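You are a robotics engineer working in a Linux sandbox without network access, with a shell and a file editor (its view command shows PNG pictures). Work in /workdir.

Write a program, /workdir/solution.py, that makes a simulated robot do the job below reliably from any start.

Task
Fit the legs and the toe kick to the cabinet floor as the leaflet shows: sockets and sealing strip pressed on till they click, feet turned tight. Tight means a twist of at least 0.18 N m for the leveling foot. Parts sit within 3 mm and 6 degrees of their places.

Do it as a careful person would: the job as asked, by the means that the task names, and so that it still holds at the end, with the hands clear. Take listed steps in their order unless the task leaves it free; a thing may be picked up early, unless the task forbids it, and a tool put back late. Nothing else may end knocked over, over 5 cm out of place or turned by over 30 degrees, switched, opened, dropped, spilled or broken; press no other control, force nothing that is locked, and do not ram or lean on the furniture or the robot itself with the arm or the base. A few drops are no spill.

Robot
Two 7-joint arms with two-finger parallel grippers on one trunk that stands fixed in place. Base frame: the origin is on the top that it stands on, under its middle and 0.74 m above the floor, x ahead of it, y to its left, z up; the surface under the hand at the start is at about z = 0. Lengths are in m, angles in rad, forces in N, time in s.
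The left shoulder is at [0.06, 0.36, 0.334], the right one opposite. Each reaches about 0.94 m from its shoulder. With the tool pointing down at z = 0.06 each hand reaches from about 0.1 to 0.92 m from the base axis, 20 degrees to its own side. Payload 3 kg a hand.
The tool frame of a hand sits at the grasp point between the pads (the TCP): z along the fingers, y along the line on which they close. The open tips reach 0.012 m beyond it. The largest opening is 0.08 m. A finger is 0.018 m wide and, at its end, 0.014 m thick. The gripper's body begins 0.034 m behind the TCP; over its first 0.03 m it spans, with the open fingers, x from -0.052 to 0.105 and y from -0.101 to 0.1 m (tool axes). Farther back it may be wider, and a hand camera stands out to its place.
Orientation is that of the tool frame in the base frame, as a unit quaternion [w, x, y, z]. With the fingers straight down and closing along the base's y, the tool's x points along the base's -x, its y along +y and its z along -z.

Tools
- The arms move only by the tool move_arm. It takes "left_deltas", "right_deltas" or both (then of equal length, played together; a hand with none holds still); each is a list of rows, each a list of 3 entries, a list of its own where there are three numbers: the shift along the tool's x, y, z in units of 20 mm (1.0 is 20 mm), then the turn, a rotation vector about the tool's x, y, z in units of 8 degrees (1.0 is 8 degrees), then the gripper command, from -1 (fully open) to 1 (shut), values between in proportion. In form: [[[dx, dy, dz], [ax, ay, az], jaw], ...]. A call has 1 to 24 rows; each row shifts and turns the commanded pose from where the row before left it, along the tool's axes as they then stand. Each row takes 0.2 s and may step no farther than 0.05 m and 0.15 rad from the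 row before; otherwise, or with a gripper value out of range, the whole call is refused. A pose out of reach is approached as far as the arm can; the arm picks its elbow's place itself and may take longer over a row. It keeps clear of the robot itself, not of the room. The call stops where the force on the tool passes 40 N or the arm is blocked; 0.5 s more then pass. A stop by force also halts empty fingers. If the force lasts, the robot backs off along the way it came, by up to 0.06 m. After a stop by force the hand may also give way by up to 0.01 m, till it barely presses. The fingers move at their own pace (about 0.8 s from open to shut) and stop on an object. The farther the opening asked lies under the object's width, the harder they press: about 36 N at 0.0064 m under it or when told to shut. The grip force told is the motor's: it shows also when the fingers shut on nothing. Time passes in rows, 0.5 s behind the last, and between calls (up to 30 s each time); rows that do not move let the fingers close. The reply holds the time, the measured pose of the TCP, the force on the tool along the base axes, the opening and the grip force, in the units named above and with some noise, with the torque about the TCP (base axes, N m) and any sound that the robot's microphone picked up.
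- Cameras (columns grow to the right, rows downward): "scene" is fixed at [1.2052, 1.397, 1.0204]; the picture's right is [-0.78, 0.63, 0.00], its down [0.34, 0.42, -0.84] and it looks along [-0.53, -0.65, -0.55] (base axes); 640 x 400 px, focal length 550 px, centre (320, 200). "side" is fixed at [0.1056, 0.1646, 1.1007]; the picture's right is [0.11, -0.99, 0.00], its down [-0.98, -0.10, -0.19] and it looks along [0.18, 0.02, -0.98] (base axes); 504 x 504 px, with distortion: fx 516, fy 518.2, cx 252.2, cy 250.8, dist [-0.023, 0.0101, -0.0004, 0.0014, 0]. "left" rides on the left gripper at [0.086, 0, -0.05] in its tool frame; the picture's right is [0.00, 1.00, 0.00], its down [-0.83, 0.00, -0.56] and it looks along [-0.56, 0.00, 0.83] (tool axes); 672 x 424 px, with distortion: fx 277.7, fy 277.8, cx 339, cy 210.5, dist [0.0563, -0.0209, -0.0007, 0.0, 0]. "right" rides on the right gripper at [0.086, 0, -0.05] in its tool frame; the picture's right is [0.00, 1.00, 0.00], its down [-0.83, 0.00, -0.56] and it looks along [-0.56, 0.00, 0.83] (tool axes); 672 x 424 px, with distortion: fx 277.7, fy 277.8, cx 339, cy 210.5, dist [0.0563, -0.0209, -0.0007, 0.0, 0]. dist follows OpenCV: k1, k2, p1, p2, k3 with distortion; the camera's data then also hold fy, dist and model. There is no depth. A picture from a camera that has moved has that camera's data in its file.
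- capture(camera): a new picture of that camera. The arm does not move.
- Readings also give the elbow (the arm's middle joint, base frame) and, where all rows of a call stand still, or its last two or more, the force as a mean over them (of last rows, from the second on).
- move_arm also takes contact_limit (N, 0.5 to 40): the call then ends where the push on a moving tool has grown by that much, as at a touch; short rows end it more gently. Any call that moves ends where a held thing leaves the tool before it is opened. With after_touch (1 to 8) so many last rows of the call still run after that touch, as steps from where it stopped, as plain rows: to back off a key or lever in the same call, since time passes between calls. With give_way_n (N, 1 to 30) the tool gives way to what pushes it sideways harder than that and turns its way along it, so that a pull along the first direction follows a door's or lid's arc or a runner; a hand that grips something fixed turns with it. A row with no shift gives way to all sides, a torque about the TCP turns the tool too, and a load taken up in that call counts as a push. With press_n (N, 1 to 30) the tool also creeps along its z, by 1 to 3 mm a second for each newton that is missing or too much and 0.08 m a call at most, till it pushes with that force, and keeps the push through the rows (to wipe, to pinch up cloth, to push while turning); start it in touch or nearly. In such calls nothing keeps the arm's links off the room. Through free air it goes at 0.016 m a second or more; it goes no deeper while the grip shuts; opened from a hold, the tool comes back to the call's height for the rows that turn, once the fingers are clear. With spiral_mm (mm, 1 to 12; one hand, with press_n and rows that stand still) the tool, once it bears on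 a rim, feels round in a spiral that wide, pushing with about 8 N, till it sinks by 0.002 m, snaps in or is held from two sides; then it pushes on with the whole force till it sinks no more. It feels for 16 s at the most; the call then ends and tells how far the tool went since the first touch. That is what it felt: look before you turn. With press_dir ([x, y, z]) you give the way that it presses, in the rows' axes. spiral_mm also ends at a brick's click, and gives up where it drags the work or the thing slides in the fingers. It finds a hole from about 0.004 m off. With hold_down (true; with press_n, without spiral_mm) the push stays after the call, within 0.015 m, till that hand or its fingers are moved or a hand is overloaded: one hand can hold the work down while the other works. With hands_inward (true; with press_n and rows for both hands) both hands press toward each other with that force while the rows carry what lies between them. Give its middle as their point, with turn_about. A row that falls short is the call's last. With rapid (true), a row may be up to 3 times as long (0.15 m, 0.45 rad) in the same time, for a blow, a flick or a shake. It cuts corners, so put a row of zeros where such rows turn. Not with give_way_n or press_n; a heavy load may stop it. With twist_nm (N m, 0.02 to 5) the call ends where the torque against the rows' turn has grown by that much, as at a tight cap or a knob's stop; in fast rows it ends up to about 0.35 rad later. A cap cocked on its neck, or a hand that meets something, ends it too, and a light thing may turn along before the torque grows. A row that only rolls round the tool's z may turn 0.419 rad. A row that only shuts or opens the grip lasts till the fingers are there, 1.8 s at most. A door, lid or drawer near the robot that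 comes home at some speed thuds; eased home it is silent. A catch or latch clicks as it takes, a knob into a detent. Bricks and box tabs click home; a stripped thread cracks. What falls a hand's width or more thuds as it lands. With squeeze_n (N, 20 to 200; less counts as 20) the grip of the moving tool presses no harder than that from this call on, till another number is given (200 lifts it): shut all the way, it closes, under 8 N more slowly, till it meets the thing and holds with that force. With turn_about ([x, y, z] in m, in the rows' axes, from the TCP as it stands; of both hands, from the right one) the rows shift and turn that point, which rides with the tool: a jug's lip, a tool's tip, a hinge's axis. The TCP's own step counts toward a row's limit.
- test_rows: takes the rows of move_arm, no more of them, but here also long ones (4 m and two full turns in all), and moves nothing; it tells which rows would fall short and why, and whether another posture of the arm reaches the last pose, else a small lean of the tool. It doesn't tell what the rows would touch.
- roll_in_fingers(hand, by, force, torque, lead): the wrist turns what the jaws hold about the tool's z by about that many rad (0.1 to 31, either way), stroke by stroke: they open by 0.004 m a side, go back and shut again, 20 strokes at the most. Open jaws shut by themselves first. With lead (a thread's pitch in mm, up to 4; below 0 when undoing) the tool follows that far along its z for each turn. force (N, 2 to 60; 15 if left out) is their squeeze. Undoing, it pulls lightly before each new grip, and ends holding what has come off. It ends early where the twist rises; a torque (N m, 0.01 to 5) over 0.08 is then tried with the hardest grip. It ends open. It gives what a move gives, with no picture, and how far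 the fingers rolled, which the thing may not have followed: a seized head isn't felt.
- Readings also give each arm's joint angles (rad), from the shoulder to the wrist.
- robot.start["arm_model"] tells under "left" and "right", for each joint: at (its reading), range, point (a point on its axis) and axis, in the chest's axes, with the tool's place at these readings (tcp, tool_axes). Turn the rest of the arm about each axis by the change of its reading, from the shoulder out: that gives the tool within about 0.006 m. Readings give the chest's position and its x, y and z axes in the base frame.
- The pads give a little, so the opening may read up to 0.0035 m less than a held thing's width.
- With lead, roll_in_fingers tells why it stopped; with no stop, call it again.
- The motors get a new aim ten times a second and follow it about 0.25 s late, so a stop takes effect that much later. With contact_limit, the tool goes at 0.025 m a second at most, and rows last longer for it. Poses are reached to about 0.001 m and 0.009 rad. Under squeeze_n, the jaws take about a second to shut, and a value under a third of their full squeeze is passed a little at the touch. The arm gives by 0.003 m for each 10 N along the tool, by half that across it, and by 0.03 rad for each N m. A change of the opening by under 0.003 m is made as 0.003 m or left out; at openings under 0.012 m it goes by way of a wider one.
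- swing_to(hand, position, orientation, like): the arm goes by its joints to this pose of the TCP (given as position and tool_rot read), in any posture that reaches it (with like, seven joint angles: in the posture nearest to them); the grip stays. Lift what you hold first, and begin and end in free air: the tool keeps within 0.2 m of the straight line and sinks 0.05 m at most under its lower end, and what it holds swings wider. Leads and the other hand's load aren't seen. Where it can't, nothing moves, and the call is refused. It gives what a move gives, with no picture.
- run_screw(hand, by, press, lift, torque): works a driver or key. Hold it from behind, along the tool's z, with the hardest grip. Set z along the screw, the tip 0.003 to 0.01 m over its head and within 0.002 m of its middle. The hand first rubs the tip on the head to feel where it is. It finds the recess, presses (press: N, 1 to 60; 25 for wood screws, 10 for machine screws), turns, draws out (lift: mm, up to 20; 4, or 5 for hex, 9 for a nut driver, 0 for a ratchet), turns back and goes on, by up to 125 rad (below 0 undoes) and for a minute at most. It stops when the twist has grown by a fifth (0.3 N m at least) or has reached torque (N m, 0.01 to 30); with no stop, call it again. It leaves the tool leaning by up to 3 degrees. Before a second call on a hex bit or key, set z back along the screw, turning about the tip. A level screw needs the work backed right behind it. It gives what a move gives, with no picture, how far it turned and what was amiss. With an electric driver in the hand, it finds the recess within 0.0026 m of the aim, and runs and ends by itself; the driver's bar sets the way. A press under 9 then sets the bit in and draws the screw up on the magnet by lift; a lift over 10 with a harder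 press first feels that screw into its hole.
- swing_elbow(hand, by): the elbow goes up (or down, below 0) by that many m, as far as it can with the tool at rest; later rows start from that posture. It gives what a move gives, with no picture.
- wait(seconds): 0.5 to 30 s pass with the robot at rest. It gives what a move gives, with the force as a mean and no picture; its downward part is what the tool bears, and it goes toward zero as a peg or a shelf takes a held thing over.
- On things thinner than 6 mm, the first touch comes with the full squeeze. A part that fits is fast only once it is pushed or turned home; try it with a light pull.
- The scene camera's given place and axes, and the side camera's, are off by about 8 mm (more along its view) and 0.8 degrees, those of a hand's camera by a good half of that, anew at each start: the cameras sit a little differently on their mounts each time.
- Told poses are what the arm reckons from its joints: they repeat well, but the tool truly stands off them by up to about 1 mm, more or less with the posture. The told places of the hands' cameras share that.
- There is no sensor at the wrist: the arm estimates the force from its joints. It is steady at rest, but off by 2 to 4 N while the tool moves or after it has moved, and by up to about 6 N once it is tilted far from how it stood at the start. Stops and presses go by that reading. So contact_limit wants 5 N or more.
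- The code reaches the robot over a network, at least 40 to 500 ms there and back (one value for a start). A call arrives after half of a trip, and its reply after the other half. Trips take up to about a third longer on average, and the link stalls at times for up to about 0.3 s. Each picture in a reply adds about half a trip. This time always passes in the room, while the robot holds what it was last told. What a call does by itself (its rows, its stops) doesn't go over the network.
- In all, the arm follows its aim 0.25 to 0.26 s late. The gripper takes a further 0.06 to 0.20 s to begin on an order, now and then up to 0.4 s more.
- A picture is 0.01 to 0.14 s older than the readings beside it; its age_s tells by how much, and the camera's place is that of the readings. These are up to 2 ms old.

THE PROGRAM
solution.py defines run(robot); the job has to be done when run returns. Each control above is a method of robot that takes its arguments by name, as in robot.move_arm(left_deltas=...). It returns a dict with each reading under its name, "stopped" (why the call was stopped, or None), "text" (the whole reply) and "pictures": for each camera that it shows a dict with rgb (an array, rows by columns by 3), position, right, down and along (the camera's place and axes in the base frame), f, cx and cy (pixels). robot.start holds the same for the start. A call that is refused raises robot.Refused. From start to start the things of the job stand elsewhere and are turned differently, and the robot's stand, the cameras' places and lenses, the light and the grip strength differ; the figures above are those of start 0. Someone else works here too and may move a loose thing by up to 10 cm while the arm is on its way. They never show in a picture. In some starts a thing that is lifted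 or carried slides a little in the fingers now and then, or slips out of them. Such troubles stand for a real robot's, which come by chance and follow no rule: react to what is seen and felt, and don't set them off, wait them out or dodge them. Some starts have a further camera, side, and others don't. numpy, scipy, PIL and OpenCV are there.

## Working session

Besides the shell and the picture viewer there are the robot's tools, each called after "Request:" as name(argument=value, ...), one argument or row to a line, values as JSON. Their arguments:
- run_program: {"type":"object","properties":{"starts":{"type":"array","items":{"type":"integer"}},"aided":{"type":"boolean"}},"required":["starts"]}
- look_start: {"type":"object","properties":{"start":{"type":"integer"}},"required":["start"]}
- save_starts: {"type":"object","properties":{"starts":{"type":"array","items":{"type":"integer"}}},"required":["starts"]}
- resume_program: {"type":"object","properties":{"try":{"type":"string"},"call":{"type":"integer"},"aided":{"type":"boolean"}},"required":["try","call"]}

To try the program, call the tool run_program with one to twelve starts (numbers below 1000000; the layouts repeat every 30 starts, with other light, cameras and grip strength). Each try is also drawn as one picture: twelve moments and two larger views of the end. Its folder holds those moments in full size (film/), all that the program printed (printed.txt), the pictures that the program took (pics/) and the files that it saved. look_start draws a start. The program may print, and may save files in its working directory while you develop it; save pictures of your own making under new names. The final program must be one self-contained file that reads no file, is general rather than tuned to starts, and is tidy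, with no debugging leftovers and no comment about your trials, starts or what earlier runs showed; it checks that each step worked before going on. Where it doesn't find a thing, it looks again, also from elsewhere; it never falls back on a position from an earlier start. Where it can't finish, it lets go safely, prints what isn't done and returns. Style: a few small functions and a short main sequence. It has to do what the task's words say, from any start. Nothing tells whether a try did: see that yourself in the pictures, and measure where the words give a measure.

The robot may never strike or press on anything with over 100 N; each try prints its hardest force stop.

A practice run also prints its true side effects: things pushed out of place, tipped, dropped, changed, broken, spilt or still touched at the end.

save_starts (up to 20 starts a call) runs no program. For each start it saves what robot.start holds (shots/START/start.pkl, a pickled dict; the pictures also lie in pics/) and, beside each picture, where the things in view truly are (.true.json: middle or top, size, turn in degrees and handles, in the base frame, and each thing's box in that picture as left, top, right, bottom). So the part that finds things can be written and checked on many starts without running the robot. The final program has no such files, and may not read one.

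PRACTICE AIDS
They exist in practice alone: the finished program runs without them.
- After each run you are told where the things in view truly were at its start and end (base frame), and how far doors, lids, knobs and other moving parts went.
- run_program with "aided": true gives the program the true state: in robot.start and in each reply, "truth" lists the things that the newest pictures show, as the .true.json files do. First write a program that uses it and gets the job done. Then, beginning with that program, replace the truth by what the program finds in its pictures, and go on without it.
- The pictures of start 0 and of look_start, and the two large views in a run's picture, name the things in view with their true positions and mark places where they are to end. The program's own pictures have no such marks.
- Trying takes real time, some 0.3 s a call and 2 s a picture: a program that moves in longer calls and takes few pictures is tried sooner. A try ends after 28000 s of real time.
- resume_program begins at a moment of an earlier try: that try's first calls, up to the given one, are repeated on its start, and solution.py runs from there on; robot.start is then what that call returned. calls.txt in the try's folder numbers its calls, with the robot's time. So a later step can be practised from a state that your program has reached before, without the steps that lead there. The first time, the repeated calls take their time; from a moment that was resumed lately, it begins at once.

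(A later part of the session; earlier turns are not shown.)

```bash
cd /workdir/dev; wc -l p/*.py; cat p/1geo.py p/2see.py
```

```text
  185 p/1geo.py
  108 p/2see.py
  146 p/3arm.py
  359 p/4job.py
   52 p/5run.py
   82 p/9dbg.py
  932 total
"""Fits the legs and the toe kick to the cabinet floor. Shapes are given in mm, all else in m and degrees."""
import contextlib
import functools
import itertools
import math

import cv2
import numpy as np
from scipy.spatial.transform import Rotation

UP = np.array([0.0, 0.0, 1.0])


class Trouble(Exception):
    """A step did not go as it should."""


# ---- Poses and shapes ----

def spin(vector):
    return cv2.Rodrigues(np.asarray(vector, float))[0]


def turn_of(matrix):
    return Rotation.from_matrix(matrix).as_rotvec()


def heading(degrees):
    return np.array([math.cos(math.radians(degrees)), math.sin(math.radians(degrees)), 0.0])


class Pose:
    def __init__(self, place, axes=np.eye(3)):
        self.place, self.axes = np.array(place, float), axes
        self.z, self.yaw = self.place[2], math.degrees(math.atan2(-axes[0, 1], axes[1, 1]))

    def __call__(self, points):
        return self.place + np.asarray(points) @ self.axes.T

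    def __matmul__(self, inner):
        return Pose(self(inner.place), self.axes @ inner.axes)

    def __add__(self, shift):
        return Pose(self.place + shift, self.axes)

    def at(self, z):
        return self + UP * (z - self.z)

    def inverse(self):
        return Pose(-self.place @ self.axes, self.axes.T)

    def nudged(self, change):
        return self @ Pose(change[:3], spin(change[3:6]))

    def away(self, other):
        return np.linalg.norm(self.place - other.place)


def upright(place=(0, 0, 0), yaw=0.0, lean=0.0):
    return Pose(place, spin(UP * math.radians(yaw)) @ spin([0, math.radians(lean), 0]))


def facing(place, yaw, lean=0.0):
    """A tool pose with the fingers down; the wrist leans toward yaw, away from the hand's camera."""
    return upright(place, yaw, lean + 180)


class Block:
    """A box between the given bounds, which may lean toward x."""

    def __init__(self, xs, ys, zs, lean=0):
        bounds = np.array([xs, ys, zs]) / 1000
        self.axes = upright(lean=lean).axes
        self.middle, self.half = self.axes @ bounds.mean(1), np.ptp(bounds, axis=1) / 2

    def distance(self, points):
        return (abs((points - self.middle) @ self.axes) - self.half).max(-1)

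    def edges(self, eye):
        """Rows of a point on an edge, the edge's direction and a point on its inner side."""
        rows = []
        for axis, first, second in itertools.product(range(3), (-1, 1), (-1, 1)):
            count = min(math.ceil(self.half[axis] / 0.001), 5 + int(self.half[axis] / 0.003))
            rows += [(np.roll([(2 * i + 1) / count - 1, first, second], axis) * self.half, axis) for i in range(count)]
        return np.array([[*self.middle + self.axes @ out, *self.axes[:, axis], *self.middle] for out, axis in rows])


class Drum:
    """An upright cylinder."""

    def __init__(self, width, zs, x=0, y=0):
        self.middle, self.radius, self.half = np.array([x, y, np.mean(zs)]) / 1000, width / 2000, np.ptp(zs) / 2000

    def distance(self, points):
        way = points - self.middle
        return np.maximum(np.hypot(way[..., 0], way[..., 1]) - self.radius, abs(way[..., 2]) - self.half)

    def edges(self, eye):
        way = eye - self.middle
        bearing = math.degrees(math.atan2(way[1], way[0]))
        spread = math.degrees(math.acos(self.radius / max(self.radius, np.hypot(*way[:2]))))
        rows = [(heading(angle), z, heading(angle + 90)) for angle in range(0, 360, 10) for z in {-self.half, self.half}]
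        rows += [(heading(bearing + side), z, UP) for side in (-spread, spread) for z in np.arange(0.001 - self.half, self.half, 0.003)]
        return np.array([[*self.middle + out * self.radius + UP * z, *along, *self.middle] for out, z, along in rows])


class Part:
    """A shape with what it takes to see and to hold it.

    tint: the mix of red, green and blue in which it stands out; mouth: the dark opening in its top; rest: its height
    as it is laid out; sunk: how much of it may be hidden as it stands; likes: the turns that leave it the same;
    yaws: the turns to search; grips: the tool's pose on it, the width held and the opening to come with."""

    def __init__(self, name, solids, tint=(-1, 0, 0), mouth=None, rest=0.0, sunk=-1.0, likes=(0,), yaws=(0,), grips=()):
        self.name, self.solids, self.tint, self.mouth, self.rest = name, solids, np.float32(tint), mouth, rest
        self.sunk, self.likes, self.yaws, self.grips = sunk, likes, yaws, grips
        self.points = np.vstack([[*solid.edges(UP)[:, :3], solid.middle] for solid in solids])

    def distance(self, points):
        return np.min([solid.distance(points) for solid in self.solids], 0)

    def outline(self, eye):
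        """Rows of point and direction of the edges that stand out, seen from the eye, with the part on their left."""
        rows = np.vstack([solid.edges(eye) for solid in self.solids])
        sight = (eye - rows[:, :3]) / np.linalg.norm(eye - rows[:, :3], axis=1, keepdims=True)
        steps = np.outer((-1, 1), np.geomspace(0.0005, 0.2, 40)).reshape(-1, 1, 1)
        rows = rows[self.distance(rows[:, :3] + steps * sight).min(0) > -0.00005]
        if self.mouth:
            rim = self.mouth.edges(eye)
            rim[:, 6:] += (rim[:, :3] - rim[:, 6:]) * 2 * (self.tint.sum() > 0)
            rows = np.vstack([rows, rim])
        left = (np.cross(rows[:, 3:6], rows[:, 6:] - rows[:, :3]) * (eye - rows[:, :3])).sum(1, keepdims=True)
        return np.c_[rows[:, :3], rows[:, 3:6] * np.sign(left)]


class Thing:
    def __init__(self, part, pose, fitted=False):
        self.part, self.pose, self.fitted = part, pose, fitted
        self.nudges = itertools.cycle([0, 0, *(heading(angle) * 0.001 for angle in (180, 0, 270, 90))])

    def distance(self, points):
        return self.part.distance(self.pose.inverse()(points))

    def gap(self, other):
        return min(one.distance(two.pose(two.part.points)).min() for one, two in ((self, other), (other, self)))


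@functools.cache
def hand(opening, body=True):
    fingers = [Block((-half, half), side * (opening * 500 + np.array(ys)), zs)
               for side in (-1, 1) for half, ys, zs in ((9, (0, 14), (-12, 12)), (11, (3, 26), (-34, -8)))]
    palm = [Block((-20, 20), (-102, 102), (-110, -34)), Block((-52, 105), (-16, 16), (-82, -46)), Block((-50, 50), (-50, 50), (-250, -110))]
    return Part("hand", fingers + palm * body)


ROUND = np.arange(0, 360, 7.5)
LEANS = (0, 15, 30)
FRONT_LEGS = [upright((0.08, -0.1, 0)), upright((0.08, 0.1, 0))]
LEGS = [FRONT_LEGS[0], upright((-0.08, -0.1, 0)), FRONT_LEGS[1], upright((-0.08, 0.1, 0))]
KICK_PLACE = upright((0.123, 0, 0), 90)
HOLE = Part("hole", [Drum(15, (0, 0))])
HOLES = Part("cabinet floor", [Drum(15, (0, 0), *leg.place[:2] * 1000) for leg in LEGS], rest=0.018, yaws=range(-90, 90, 2))
BOARD = Part("board", [Block((-124, 146), (-153, 153), (-18, 0)), Block((-15, 35), (-180, 180), (-18, 6))])
RACK = Part("rack", [Block((-36, 36), (-36, 36), (0, 15))])
LEAFLET = Part("leaflet", [Block((0, 3), (-210, 210), (6, 303), lean=30)], (0, 0, 1), yaws=np.arange(-30, 30, 1.5))
STAND = Part("leaflet", [Block((-2, 150), (-212, 212), (0, 306), lean=30)])
SOCKET = Part("socket", [Drum(48, (0, 5)), Drum(38, (5, 26.6))], mouth=Drum(28.6, (25, 25)), rest=0.015, likes=ROUND,
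              grips=[(facing((0, 0, 0.022), 0, lean), 0.038, 0.054) for lean in LEANS])
TUBE = Part("tube", [Drum(27.4, (0, 75))], (-1.5, 0, 1), Drum(22, (74.4, 74.4)), sunk=0.045, likes=ROUND,
            grips=[(facing((0, 0, 0.06), 0, lean), 0.028, 0.046) for lean in LEANS])
CLIP = Part("clip", [Drum(36.3, (0, 16)), Block((17, 34.3), (-2.5, 2.5), (0, 16)), Block((34.3, 37.5), (-8, 8), (0, 17))], (0, 0, 1),
            Drum(28.4, (16, 16)), yaws=range(0, 360, 10),
            grips=[(facing((x, 0, 0.019), yaw, lean), width, width + 0.011) for lean in LEANS for x, width, yaws in
                   ((0.0098, 0.056, (-90, 90)), (0, 0.037, (0, 25, -25, 50, -50, 130, -130))) for yaw in yaws])
FOOT = Part("foot", [Drum(53.3, (25, 37))], (-1.5, 0, 1), rest=0.003, likes=ROUND,
            grips=[(facing((0, 0, 0.035), 0, lean), 0.054, 0.064) for lean in (12, 0, 24)])
KICK = Part("toe kick", [Block((-152.5, 152.5), (-6, 6), (0, 47)), *(Block((65 * side, 152.5 * side), (-6, 6), (47, 92)) for side in (-1, 1))],
            (-1.5, 0, 1), yaws=np.arange(-90, 90, 1.5), grips=[(facing((-0.073, 0, 0.088), 0), 0.012, 0.04)])
GRILLE = Part("grille", [Block((-65, 65), (-6, 6), (6, 51)), *(Block((-70, 70), (6.5 * side, 8.7 * side), (0, 41)) for side in (-1, 1))],
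              (-1.5, 0, 2), likes=(0, 180), yaws=range(-90, 90, 3),
              grips=[(facing((x, 0, 0.044), yaw), 0.017, 0.04 + abs(yaw) / 2000) for yaw in (0, -20, 20, -40, 40) for x in (0, -0.025, 0.025)])
STRIP = Part("sealing strip", [Block((-155, 155), (-8.7, 8.7), (0, 11))], (-2, 0, 2), rest=0.012, likes=(0, 180), yaws=np.arange(-90, 90, 1.5),
             grips=[(facing((0, 0, 0.013), 0), 0.017, 0.04)])


# ---- Seeing ----

class Picture:
    def __init__(self, shot, tool, mount, covers, held):
        self.tool, self.eye, self.covers, self.held = tool, tool @ mount, covers, held
        self.lens = np.array([shot["f"], shot.get("fy", shot["f"])]), np.array([shot["cx"], shot["cy"]]), shot.get("dist", np.zeros(5))
        self.rgb = cv2.GaussianBlur(shot["rgb"].astype(np.float32), (0, 0), 0.7)

    def pixels(self, points):
        focal, centre, (k1, k2, p1, p2, _) = self.lens
        seen = self.eye.inverse()(points)
        x, y = np.clip(seen[..., :2] / np.maximum(seen[..., 2:], 1e-3), -1.5, 1.5).T
        square = x * x + y * y
        bend = 1 + k1 * square + k2 * square ** 2 + 2 * p1 * y + 2 * p2 * x
        return np.array([x * bend + p2 * square, y * bend + p1 * square]).T * focal + centre

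    def holds(self, pixels):
        return (abs(pixels / self.rgb.shape[1::-1] - 0.5) < 0.49).all(-1)

    def colours(self, pixels):
        return cv2.remap(self.rgb, pixels.astype(np.float32), None, cv2.INTER_CUBIC, borderMode=cv2.BORDER_REPLICATE).clip(0)

    def outline(self, part, pose):
        """The part's outline as far as it is in the picture and not hidden."""
        edges = part.outline(pose.inverse()(self.eye.place))
        points = pose(edges[:, :3])
        sight = np.linspace(self.eye.place, points, 90)
        shown = self.holds(self.pixels(points)) & ((edges[:, 2] > part.sunk) | (part is self.held))
        for cover in self.covers:
            shown &= (cover.distance(sight).min(0) > 0.0015) | (cover.part.name == part.name)
        return edges[shown]

    def crossings(self, part, edges, pose, reach):
        """Where the picture's edges cross the part's, the normals there and how distinct they are (0 to 1)."""
        pixels = self.pixels(pose(edges[:, :3]))
        along = self.pixels(pose(edges[:, :3] + 1e-4 * edges[:, 3:])) - pixels
        inward = along[:, ::-1] * [1, -1] / (np.linalg.norm(along, axis=1, keepdims=True) + 1e-12)
        steps = np.arange(-reach - 1, reach + 1.1, 0.5)
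        colours = self.colours(pixels[:, None] + steps[:, None] * inward[:, None])
        change = (colours[:, 2:] - colours[:, :-2]) / (colours.mean((1, 2))[:, None, None] + 20)
        rise = change @ part.tint
        if part is self.held:
            rise = np.maximum(rise, 0.4 * np.linalg.norm(change, axis=2))
        before, peak, after = rise[:, :-2], rise[:, 1:-1], rise[:, 2:]
        merit = np.where((peak >= before) & (peak >= after), peak, 0) * np.exp(-0.5 * (steps[2:-2] / reach) ** 2)
        best = np.arange(len(edges)), merit.argmax(1)
        offset = steps[2:-2][best[1]] + 0.25 * (before - after)[best] / np.minimum((before + after - 2 * peak)[best], -1e-6)
        return pixels + np.clip(offset, -reach, reach)[:, None] * inward, inward, np.clip(merit[best] / 0.06, 0, 1)

    def search(self, part, middle, reach):
        """The likeliest poses of an upright part within reach of a point."""
        edges = part.outline(UP * 1000)
        edges = edges[(abs(edges[:, 5]) < 0.99) & (part.distance(edges[:, :3] + UP * 0.001) > 0.0002)]
        size = np.linalg.norm(edges[:, :2], axis=1).max()
        grain = max(0.002, size / 60)
        rim, half = math.ceil(size / grain) + 1, math.ceil(reach / grain)
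        ticks = np.arange(-half - rim, half + rim + 1) * grain
        ground = np.dstack(np.meshgrid(ticks, ticks, [0.0], indexing="ij")) + middle
        slopes = {}
        for z in set(edges[:, 2]):
            pixels = self.pixels(ground + UP * z)
            view = cv2.GaussianBlur(self.colours(pixels), (0, 0), 0.6)
            slope = np.dstack([cv2.Sobel(view @ part.tint, -1, *way) / 8 / (view.mean(2) + 20) for way in ((0, 1), (1, 0))])
            slopes[z] = self.holds(pixels)[..., None] * slope / np.hypot(np.linalg.norm(slope, axis=2, keepdims=True), 0.05)
        scores = np.zeros((len(part.yaws), 2 * half + 1, 2 * half + 1), np.float32)
        for score, turn in zip(scores, (upright(yaw=yaw) for yaw in part.yaws)):
            for point, inward, z in zip(turn(edges[:, :3]), np.float32(turn(np.cross(UP, edges[:, 3:]))), edges[:, 2]):
                i, j = np.round(point[:2] / grain).astype(int) + rim
                score += slopes[z][i:i + 2 * half + 1, j:j + 2 * half + 1] @ inward[:2]
        best = scores.max(0)
        peaks = sorted(np.argwhere((best == cv2.dilate(best, np.ones((9, 9)))) & (best > 0)), key=lambda peak: -best[tuple(peak)])
        return [upright(ground[i + rim, j + rim], part.yaws[scores[:, i, j].argmax()]) for i, j in peaks[:10]]


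def settle(part, views, count, reaches=(6, 4, 2.5, 1.5)):
    """So many numbers with which the part's outline fits all views(numbers), pairs of picture and pose,
    and the share of the outline that is then seen in its place."""
    numbers = np.zeros(count)
    for reach in reaches:
        outlines = [picture.outline(part, pose) for picture, pose in views(numbers)]
        if sum(map(len, outlines)) < 12:
            return numbers, 0.0
        found = [picture.crossings(part, edges, pose, reach) for (picture, pose), edges in zip(views(numbers), outlines) if len(edges)]
        pixels, inward, weight = map(np.concatenate, zip(*found))

        def misses(numbers):
            drawn = np.vstack([picture.pixels(pose(edges[:, :3])) for (picture, pose), edges in zip(views(numbers), outlines)])
            return ((drawn - pixels) * inward).sum(1)
        for _ in range(3):
            miss = misses(numbers)
            rates = np.array([misses(numbers + step) - miss for step in np.eye(count) * 1e-6]).T / 1e-6
            trust = weight / (1 + (4 * miss / reach) ** 2)
            numbers -= np.linalg.solve(rates.T * trust @ rates + 100 * np.eye(count), rates.T * trust @ miss)
    return numbers, np.mean(weight * (abs(misses(numbers)) < 1))


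def fit(part, pictures, pose, free=(0, 1), frame=None, **options):
    """The pose that fits the pictures best, changed along and about the free axes of its own or another frame, and how well (0 to 1)."""
    ways, frame = np.eye(6)[[*free, *[5] * (len(part.yaws) > 1)]], frame or pose
    inner = frame.inverse() @ pose
    change, share = settle(part, lambda change: [(picture, frame.nudged(change @ ways) @ inner) for picture in pictures], len(ways), **options)
    return frame.nudged(change @ ways) @ inner, share


def sightings(part, pictures, middle, reach, free=(0, 1), least=0.55):
    """Poses of the part near a point, the surest first."""
    found = [fit(part, pictures, pose, free) for picture in pictures for pose in picture.search(part, middle, reach)]
    return [pose for pose, share in sorted(found, key=lambda pair: -pair[1]) if share > least]
```

```bash
cd /workdir/dev; cat p/3arm.py p/5run.py p/9dbg.py build.py ed.py lp.py /tmp/held.py
```

```text
# ---- Moving ----

# The left arm parks far back, as the right wrist needs the room beside its shoulder.
PARKED = {"left": facing((-0.27, 0.83, 0.26), 125), "right": facing((0.3, -0.45, 0.35), 0)}


class Arm:
    """An arm with its camera; scene is the list of known things, which both arms share."""

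    def __init__(self, robot, side, scene):
        self.robot, self.side, self.scene = robot, side, scene
        self.model = {key: np.array(value) for key, value in robot.start["arm_model"][side].items()}
        self.jaw, self.floor, self.held, self.grasp, self.goal = -1.0, None, None, None, None
        self.note(robot.start)
        shot = robot.start["pictures"][side]
        camera = Pose(shot["position"], Rotation.from_matrix(np.array([shot["right"], shot["down"], shot["along"]]).T).as_matrix())
        self.aim, self.mount = self.pose, self.pose.inverse() @ camera

    def note(self, reply):
        def reading(name):
            return np.array(reply[f"{self.side}_{name}"], float)
        self.pose = Pose(reading("position"), Rotation.from_quat(np.roll(reading("tool_rot"), -1)).as_matrix())
        self.opening, self.reply = float(reading("opening")), reply

    def forward(self, joints):
        """The tool's pose at these joint angles, and how each joint moves it."""
        axes, shift, lines, points = np.eye(3), np.array(self.robot.start["chest position"]), [], []
        for axis, point, angle in zip(self.model["axis"], self.model["point"], joints - self.model["at"]):
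            lines.append(axes @ axis)
            points.append(axes @ point + shift)
            axes = axes @ spin(axis * angle)
            shift = points[-1] - axes @ point
        pose = Pose(axes @ self.model["tcp"] + shift, axes @ self.model["tool_axes"].T)
        return pose, np.c_[np.cross(lines, pose.place - points), 0.2 * np.array(lines)].T

    def posture(self, pose):
        """Joint angles for a pose, elbow up, and how far they stay from their ends (below 0: out of reach)."""
        low, high = self.model["range"].T
        mirror = 1 if self.side == "right" else -1
        bearing = math.atan2(*(pose.place - self.model["point"][0])[1::-1])
        roll = mirror * (bearing - math.radians(pose.yaw))
        easy, pull = np.array([mirror * bearing, 0.3, 0, 2.2, 0, 1, 0]), np.array([1, 0, 1, 0, 0.3, 0, 0]) / 1000
        found = []
        for wrist, last in ((0, (roll + 3.93) % (2 * math.pi) - 3.93), (1.5, 0), (-1.5, 0)):
            joints = easy + [0, 0, 0, 0, wrist, 0, last]
            for _ in range(25):
                got, rates = self.forward(joints)
                crowding = np.clip(joints, low + 0.5, high - 0.5) - joints
                miss = np.r_[pose.place - got.place, 0.2 * turn_of(pose.axes @ got.axes.T), pull * (easy - joints), 0.004 * crowding]
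                step = np.linalg.lstsq(np.r_[rates, np.diag(pull), np.diag(0.004 * (crowding != 0) + 0.001)], miss, rcond=None)[0]
                joints = np.clip(joints + step / max(1, abs(step).max() / 0.4), low, high)
            room = np.minimum(joints - low, high - joints).min()
            reached = np.linalg.norm(miss[:6]) < 0.001
            found.append((miss @ miss + (not reached), joints, room if reached else -1))
        return min(found, key=lambda option: option[0])[1:]

    def clearance(self, poses, opening, but=None):
        """How near the hand and what it holds come to the known things at these poses."""
        moving = [Thing(hand(opening), pose) for pose in poses] + [Thing(self.held.part, pose @ self.grasp) for pose in poses if self.held]
        return min((one.gap(thing) for one in moving for thing in self.scene if thing is not but), default=1)

    def ended(self, reply, aim):
        self.note(reply)
        short = "out of reach" in reply["text"]
        self.aim = self.pose if reply["stopped"] or short or aim is None else aim
        if reply["stopped"] or short:
            raise Trouble(f"the {self.side} arm stopped: {reply['stopped'] or 'out of reach'}")

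    def play(self, rows, aim, **options):
        self.ended(self.robot.move_arm(**{f"{self.side}_deltas": rows}, **options), aim)

    def move(self, pose, step=0.03, **options):
        """Goes to a pose along a straight line."""
        while True:
            way = self.aim.inverse() @ pose
            turn = turn_of(way.axes)
            count = max(1, math.ceil(np.linalg.norm(way.place) / step), math.ceil(np.linalg.norm(turn) / 0.13))
            rows = [[(spin(-turn * i / count) @ way.place / count / 0.02).tolist(), (turn / count / np.radians(8)).tolist(), self.jaw]
                    for i in range(min(count, 24))]
            self.play(rows, self.aim.nudged(np.r_[way.place, turn] * len(rows) / count), **options)
            if count <= 24:
                return

    def roll(self, degrees, **options):
        """Turns the hand clockwise."""
        count = math.ceil(abs(degrees) / 20)
        aim = None if options else self.aim @ upright(yaw=degrees)
        self.play([[[0, 0, 0], [0, 0, degrees / count / 8], self.jaw]] * count, aim, **options)

    def grip(self, width):
        self.jaw = 1 - width / 0.04
        self.move(self.aim)

    def swing(self, pose, joints):
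        try:
            self.ended(self.robot.swing_to(hand=self.side, position=pose.place.tolist(), like=joints.tolist(),
                                           orientation=np.roll(Rotation.from_matrix(pose.axes).as_quat(), 1).tolist()), pose)
        except self.robot.Refused:
            self.move(pose)

    def travel(self, pose):
        """Goes up, over all known things and down to a pose."""
        for height in (0.16, 0.2, 0.24, 0.28, 0.35) if self.scene else (0.35,):
            start, end = (one.at(max(one.z, height)) for one in (self.aim, pose))
            joints = [self.posture(one)[0] for one in (start, end)]
            if self.clearance([self.forward(between)[0] for between in np.linspace(*joints, 12)], self.opening) > 0.025:
                break
        if start.z > self.aim.z:
            self.move(start)
        if abs(joints[1] - joints[0])[0] > 1.8:
            self.swing(self.forward(sum(joints) / 2)[0], sum(joints) / 2)
        self.swing(end, joints[1])
        if end.z > pose.z:
            self.move(pose)

    def park(self):
        if self.aim.away(PARKED[self.side]) > 0.01:
            self.travel(PARKED[self.side])

    def sink(self, pose, step=0.004, lag=0.002):
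        """Goes down in short steps till something holds the hand up, or a little past a pose; tells how far above that it stays."""
        while self.aim.z > pose.z - 0.005 and self.pose.z - self.aim.z < lag:
            self.move(pose.at(self.aim.z - step), step=0.004)
        return self.pose.z - pose.z

    def press(self, pose):
        """Pushes down, by 30 N at the most, till it clicks near this pose."""
        clicked = False
        while not clicked and self.pose.z - self.aim.z < 0.0125 and self.pose.z > pose.z - 0.007:
            self.move(self.aim + UP * -0.002)
            clicked = "heard: snap" in self.reply["text"]
        self.move(self.aim.at(self.pose.z + 0.0005), step=0.004)
        return clicked

    def look(self):
        shot = self.robot.capture(camera=self.side)["pictures"][self.side]
        covers = [Thing(hand(self.opening, body=False), self.pose), *(thing for thing in self.scene if thing.part is STAND)]
        if self.held:
            covers.append(Thing(self.held.part, self.pose @ self.grasp))
        return Picture(shot, self.pose, self.mount, covers, self.held and self.held.part)

    def view(self, point, distance, yaw, lean):
        """A picture of a point from so far away, or farther where something is in the hand's way."""
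        poses = (facing(point, yaw, lean) @ Pose((0.42 * far - 0.086, 0, 0.05 - 0.907 * far)) for far in itertools.count(distance, 0.03))
        self.travel(next(pose for pose in poses if self.clearance([pose], self.opening) > 0.025))
        return self.look()


# ---- The job ----

def attempt(arms, step, arm, *details):
    """Does a step with the other arm out of the way; after trouble, frees the hand and tries again."""
    for _ in range(7):
        try:
            for other in arms:
                if other is not arm:
                    other.park()
            step(arm, *details)
            return True
        except (Trouble, arm.robot.Refused) as trouble:
            print(f"{step.__name__}: {trouble}")
        with contextlib.suppress(Trouble):
            arm.move(arm.aim + UP * 0.05, step=0.01)
        if arm.opening < 0.005:
            arm.held = None
    return False


def withdraw(arm):
    """Sets down what the hand still holds where it was taken from, and takes the hand away."""
    with contextlib.suppress(Trouble):
        if arm.held:
            tool = arm.held.pose @ arm.grasp.inverse()
            arm.travel(tool + UP * 0.06)
            arm.sink(tool)
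            let_go(arm, arm.held.pose, 0.01)
        arm.park()


def steps(left, right):
    return [(size_up, right), (size_up, left),
            *((fit_socket, left, leg) for leg in LEGS),
            *((fit_tube, left, leg) for leg in LEGS),
            *((fit_clip, left, leg) for leg in FRONT_LEGS),
            *(step for leg in LEGS for step in ((set_foot, right, leg), (run_down, right, leg), (tighten, right, left, leg))),
            *((square_clip, left, leg) for leg in FRONT_LEGS),
            (fit_kick, right), (check_kick, right), (fit_grille, left), (check_kick, right), (fit_strip, right), (centre_kick, right)]


def run(robot):
    scene = []
    arms = Arm(robot, "left", scene), Arm(robot, "right", scene)
    todo = steps(*arms)
    while todo and attempt(arms, *todo[0]):
        del todo[0]
    for arm in arms:
        withdraw(arm)
    print("Not done: " + ", ".join(step.__name__ for step, *_ in todo) if todo else "All parts are fitted.")
import pickle, time, traceback, builtins
def print(*a, loud=False):
    s = ' '.join(map(str, a)); open('log.txt', 'a').write(s + '\n')
    if loud or s.startswith(('FAILED', 'DONE', 'AGAIN')) or s.split(': ')[0] == D['step']: builtins.print(s[:130 if s[0].islower() else 700])
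np.set_printoptions(precision=1, suppress=True, linewidth=200)
D = dict(n=0, calls=0, truth=None, step='')
PARTS = {p.name: p for p in list(globals().values()) if isinstance(p, Part) and p is not LEAFLET}
NAME = {'socket': 'leg socket', 'tube': 'leg tube', 'clip': 'toe kick clip', 'foot': 'leveling foot', 'toe kick': 'toe kick', 'grille': 'vent grille', 'sealing strip': 'sealing strip'}
def ps(p): return '%s %.1f t%.1f' % (p.place * 1000, p.yaw, np.degrees(np.arccos(min(1, abs(p.axes[2, 2])))))
def tp(p): return None if p is None else (p.place.tolist(), p.axes.tolist())
def pt(t): return None if t is None else Pose(t[0], np.array(t[1]))
def near(name, place):
    T = [t for t in D['truth'] or [] if t['name'] == NAME.get(name)]
    if not T: return ''
    t = min(T, key=lambda t: np.linalg.norm(np.array(t['centre']) - place)); return 'TRUE %s y%s t%s z%s' % (t['centre'], t['yaw'], t['tilt'], t['foot_top_z'])
class Spy:
    def __init__(s, r): s.r = r; s.start = r.start; s.Refused = r.Refused
    def __getattr__(s, name):
        def call(**k):
            D['calls'] += 1
            try: r = getattr(s.r, name)(**k)
            except s.r.Refused as e: print('    REFUSED', name, str(e)[:150]); raise
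            if name == 'capture': D['shot'] = r['pictures'][k['camera']]; D['truth'] = r.get('truth')
            else:
                extra = [l[:200] for l in r['text'].split('\n') if not l.startswith(('left_', 'right_', 'chest', 'clock', 'left joints', 'right joints', 'stops so far'))]
                if extra or r['stopped']: print('    #%d' % D['calls'], name, extra or r['stopped'])
            return r
        return call
def wrap(owner, name, after):
    f = owner[name] if isinstance(owner, dict) else getattr(owner, name)
    def g(*a, **k):
        r = f(*a, **k); after(r, *a, **k); return r
    g.__name__ = name
    owner.__setitem__(name, g) if isinstance(owner, dict) else setattr(owner, name, g)
def saw(p, arm):
    D['n'] += 1; s = dict(D['shot']); s['rgb'] = cv2.imencode('.png', s['rgb'])[1].tobytes()
    s.update(tp=arm.pose.place, tR=arm.pose.axes, o=arm.opening, truth=D['truth'], mount=tp(arm.mount), held=arm.held and arm.held.part.name, grasp=tp(arm.grasp), step=D['step'])
    pickle.dump(s, open('p%03d.pkl' % D['n'], 'wb'))
wrap(Arm, 'look', saw)
import sys
def fitted_(r, part, pictures, pose, *a, **k):
    who = sys._getframe(2).f_code.co_name
    if who not in ('sightings', '<listcomp>', '<genexpr>', 'check_grasp'):
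        d = pose.inverse() @ r[0]; print('   p%d' % D['n'], who, part.name, '%.2f' % r[1], 'd', (r[0].place - pose.place) * 1000, np.degrees(turn_of(d.axes)), '->', ps(r[0]), near(part.name, r[0].place))
wrap(globals(), 'fit', fitted_)
_cg = check_grasp
def check_grasp(arm, picture):
    was = arm.pose @ arm.grasp; _cg(arm, picture); now = arm.pose @ arm.grasp
    print('   p%d held' % D['n'], arm.held.part.name, '%.2f' % fit(arm.held.part, [picture], now, (1,), reaches=(2,))[1], 'd', (now.place - was.place) * 1000, np.degrees(turn_of((was.inverse() @ now).axes)), '->', ps(now), near(arm.held.part.name, now.place))
_pick = pick_up
def pick_up(arm, th, tool, w, o):
    g = arm.goal @ arm.grasp.inverse(); print('   pick', ps(tool), 'w', w, 'ease %.2f' % ease(arm, tool, o, None), 'to %.0f ease %.2f' % (g.yaw, ease(arm, g, w + 0.01, None))); _pick(arm, th, tool, w, o)
wrap(globals(), 'find_floor', lambda r, arm: print('   floor', ps(arm.floor), arm.mount.place * 1000))
wrap(globals(), 'survey', lambda r, arm: [print('   ', t.part.name, ps(t.pose), near(t.part.name, t.pose.place)) for t in arm.scene if t.part in STOCK[arm.side] and t.part in (CLIP, GRILLE, KICK, STRIP) and not t.fitted] + [print('   ', {q.name: len(loose(arm, q)) for q in STOCK[arm.side]})])
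wrap(globals(), 'twist', lambda r, h, t, s: print('    twist %.0f' % (s.yaw - t.pose.yaw), t.reply[h.side + '_torque']))
wrap(globals(), 'square_clip', lambda r, a, leg: print('    leaflet clearance %.1f' % (1000 * min(Thing(hand(0.04), a.aim).gap(t) for t in a.scene if t.part is STAND))))
for n in ('sink', 'press'): wrap(Arm, n, lambda r, arm, pose, n=n, **k: print('   ', n, r if n == 'press' else '%.1f' % (r * 1000), 'off', (arm.pose.place - pose.place) * 1000, 'f', np.array(arm.reply[arm.side + '_contact_force'])))
wrap(Arm, 'grip', lambda r, arm, w: w == 0 and print('    grip %.1f' % (arm.opening * 1000), arm.reply[arm.side + '_finger_force']))
def state(L, R):
    return dict(scene=[(t.part.name, tp(t.pose), t.fitted) for t in L.scene], calls=D['calls'], n=D['n'], model=L.robot.start['arm_model'],
                arms=[(a.jaw, tp(a.mount), tp(a.floor), tp(a.aim)) for a in (L, R)])
def run(robot):
    first = 0; scene = []
    if RESUME:
        first, S = RESUME; robot.start.update(robot.wait(seconds=0.5)); robot.start['pictures'] = {s: dict(position=[0, 0, 0], right=[1, 0, 0], down=[0, 1, 0], along=[0, 0, 1]) for s in ('left', 'right')}; robot.start['arm_model'] = S['model']; D['calls'] = S['calls'] + 1; D['n'] = S['n']
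        for n, p, f in S['scene']: scene.append(Thing(PARTS[n], pt(p))); scene[-1].fitted = f
    robot = Spy(robot); L, R = Arm(robot, 'left', scene), Arm(robot, 'right', scene)
    if RESUME:
        for a, (j, m, f, aim) in zip((L, R), S['arms']): a.jaw, a.mount, a.floor, a.aim = j, pt(m), pt(f), pt(aim)
    t0 = time.time(); c0 = time.process_time()
    for i, (step, *args) in list(enumerate(steps(L, R)))[first:LAST]:
        pickle.dump(state(L, R), open('state%02d.pkl' % i, 'wb')); D['step'] = step.__name__
        print('STEP', i, step.__name__, 'call', D['calls'], 'real %.0f cpu %.0f' % (time.time() - t0, time.process_time() - c0))
        try: ok = attempt((L, R), step, *args)
        except Exception as e: print('FAILED', traceback.format_exc()[-600:]); ok = False
        if not ok:
            print('FAILED', i, step.__name__)
            for a in (L, R): a.look(); print(ps(a.pose), a.opening, a.reply[a.side + '_joint angles'])
            break
    if LAST is None or not ok:
        for a in (L, R): withdraw(a)
    if ok: print('DONE real %.0f' % (time.time() - t0))
import sys,glob,pickle,re
# build.py [last] [run_dir step]
src=''.join(open(f).read() for f in sorted(glob.glob('/workdir/dev/p/[1-8]*.py')))
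last=sys.argv[1] if len(sys.argv)>1 else 'None'
if last=='final': open('/workdir/solution.py','w').write(src.rstrip()+'\n'); sys.exit()
res=None
if len(sys.argv)>2:
    k=int(sys.argv[3]); res=(k,pickle.load(open(f'/workdir/runs/{sys.argv[2]}/state{k:02d}.pkl','rb'))); print('resume call',res[1]['calls'])
open('/workdir/solution.py','w').write(src+f'\nRESUME={res!r}\nLAST={last}\n'+open('/workdir/dev/p/9dbg.py').read())
import glob
def sub(a,b,n=1):
    hit=0
    for f in glob.glob('/workdir/dev/p/*.py'):
        s=open(f).read(); c=s.count(a)
        if c: open(f,'w').write(s.replace(a,b)); hit+=c
    if hit!=n and n: print('!! %d matches:'%hit,a[:80])
def func(name,text,indent=''):
    import re
    for f in glob.glob('/workdir/dev/p/[1-8]*.py'):
        s=open(f).read(); m=re.search(r'^%sdef %s\(.*?(?=^\n+%s(?:\S)|^\n+\S|\Z)'%(indent,name,indent),s,re.S|re.M)
        if m: open(f,'w').write(s[:m.start()]+text.strip('\n')+'\n'+s[m.end():]); return
    print('!! no',name)
import pickle,glob,time,sys
exec(''.join(open(f).read() for f in sorted(glob.glob('/workdir/dev/p/[1-8]*.py'))))
np.set_printoptions(precision=2,suppress=True,linewidth=200)
PARTS={p.name:p for p in list(globals().values()) if isinstance(p,Part)}
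def load(f): return pickle.load(open(f,'rb'))
def pt(t): return None if t is None else Pose(t[0],np.array(t[1]))
def ps(p): return '%s %.1f t%.1f' % (p.place * 1000, p.yaw, np.degrees(np.arccos(min(1, abs(p.axes[2, 2])))))
def pic(run,n,mount=None):
    h=load(glob.glob(f'/workdir/runs/{run}*/p{n:03d}.pkl')[0]); h['rgb']=cv2.imdecode(np.frombuffer(h['rgb'],np.uint8),1); T=Pose(h['tp'],h['tR'])
    held=h['held'] and Thing(PARTS[h['held']],T@pt(h['grasp']))
    p=Picture(h,T,pt(h['mount']) if mount is None else mount,[Thing(hand(h['o'],False),T)]+([held] if held else []),held and held.part); p.truth=h['truth']; p.raw=h['rgb']; p.tool=T; p.h=h; return p
_s=open('/workdir/dev/ld.py').read(); exec(_s[_s.index('def draw'):_s.index('NAME=')])
def full(p,items=(),sc=1): return draw(p,items,sc,2000)
class Rb: pass
def restore(run,k):
    S=load(glob.glob(f'/workdir/runs/{run}*/state{k:02d}.pkl')[0]); rb=Rb(); rb.start=load('/workdir/shots/0/start.pkl'); scene=[]
    for n,p,f in S['scene']: scene.append(Thing(STAND if n=='leaflet' else PARTS[n],pt(p))); scene[-1].fitted=f
    A=[Arm(rb,s,scene) for s in ('left','right')]
    for a,(j,m,f,aim) in zip(A,S['arms']): a.jaw,a.mount,a.floor,a.aim=j,pt(m),pt(f),pt(aim)
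    return A
exec(open('/workdir/dev/lp.py').read())
import re,os
def helds(part,pat='06[3-9]*',first=True):
    for f in sorted(glob.glob(f'/workdir/runs/{pat}/log.txt')):
        run=f.split('/')[-2]; L=open(f).read().split('\n')
        for i,l in enumerate(L):
            if f'pick_up {part}' in l and 'grip' in L[i+1] and part in L[i+2] and '<genexpr>' in L[i+2]:
                n=int(re.search(r'p(\d+)',L[i+2]).group(1)); yield run+'/',n
def pic2(run,n): return pic(run.rstrip('/')+'/../'+run.rstrip('/'),n) if False else pic_(run,n)
def pic_(run,n):
    h=load(f'/workdir/runs/{run}p{n:03d}.pkl'); h['rgb']=cv2.imdecode(np.frombuffer(h['rgb'],np.uint8),1); T=Pose(h['tp'],h['tR'])
    held=h['held'] and Thing(PARTS[h['held']],T@pt(h['grasp']))
    p=Picture(h,T,pt(h['mount']),[Thing(hand(h['o'],False),T)]+([held] if held else []),held and held.part); p.truth=h['truth']; p.raw=h['rgb']; p.h=h; return p
```

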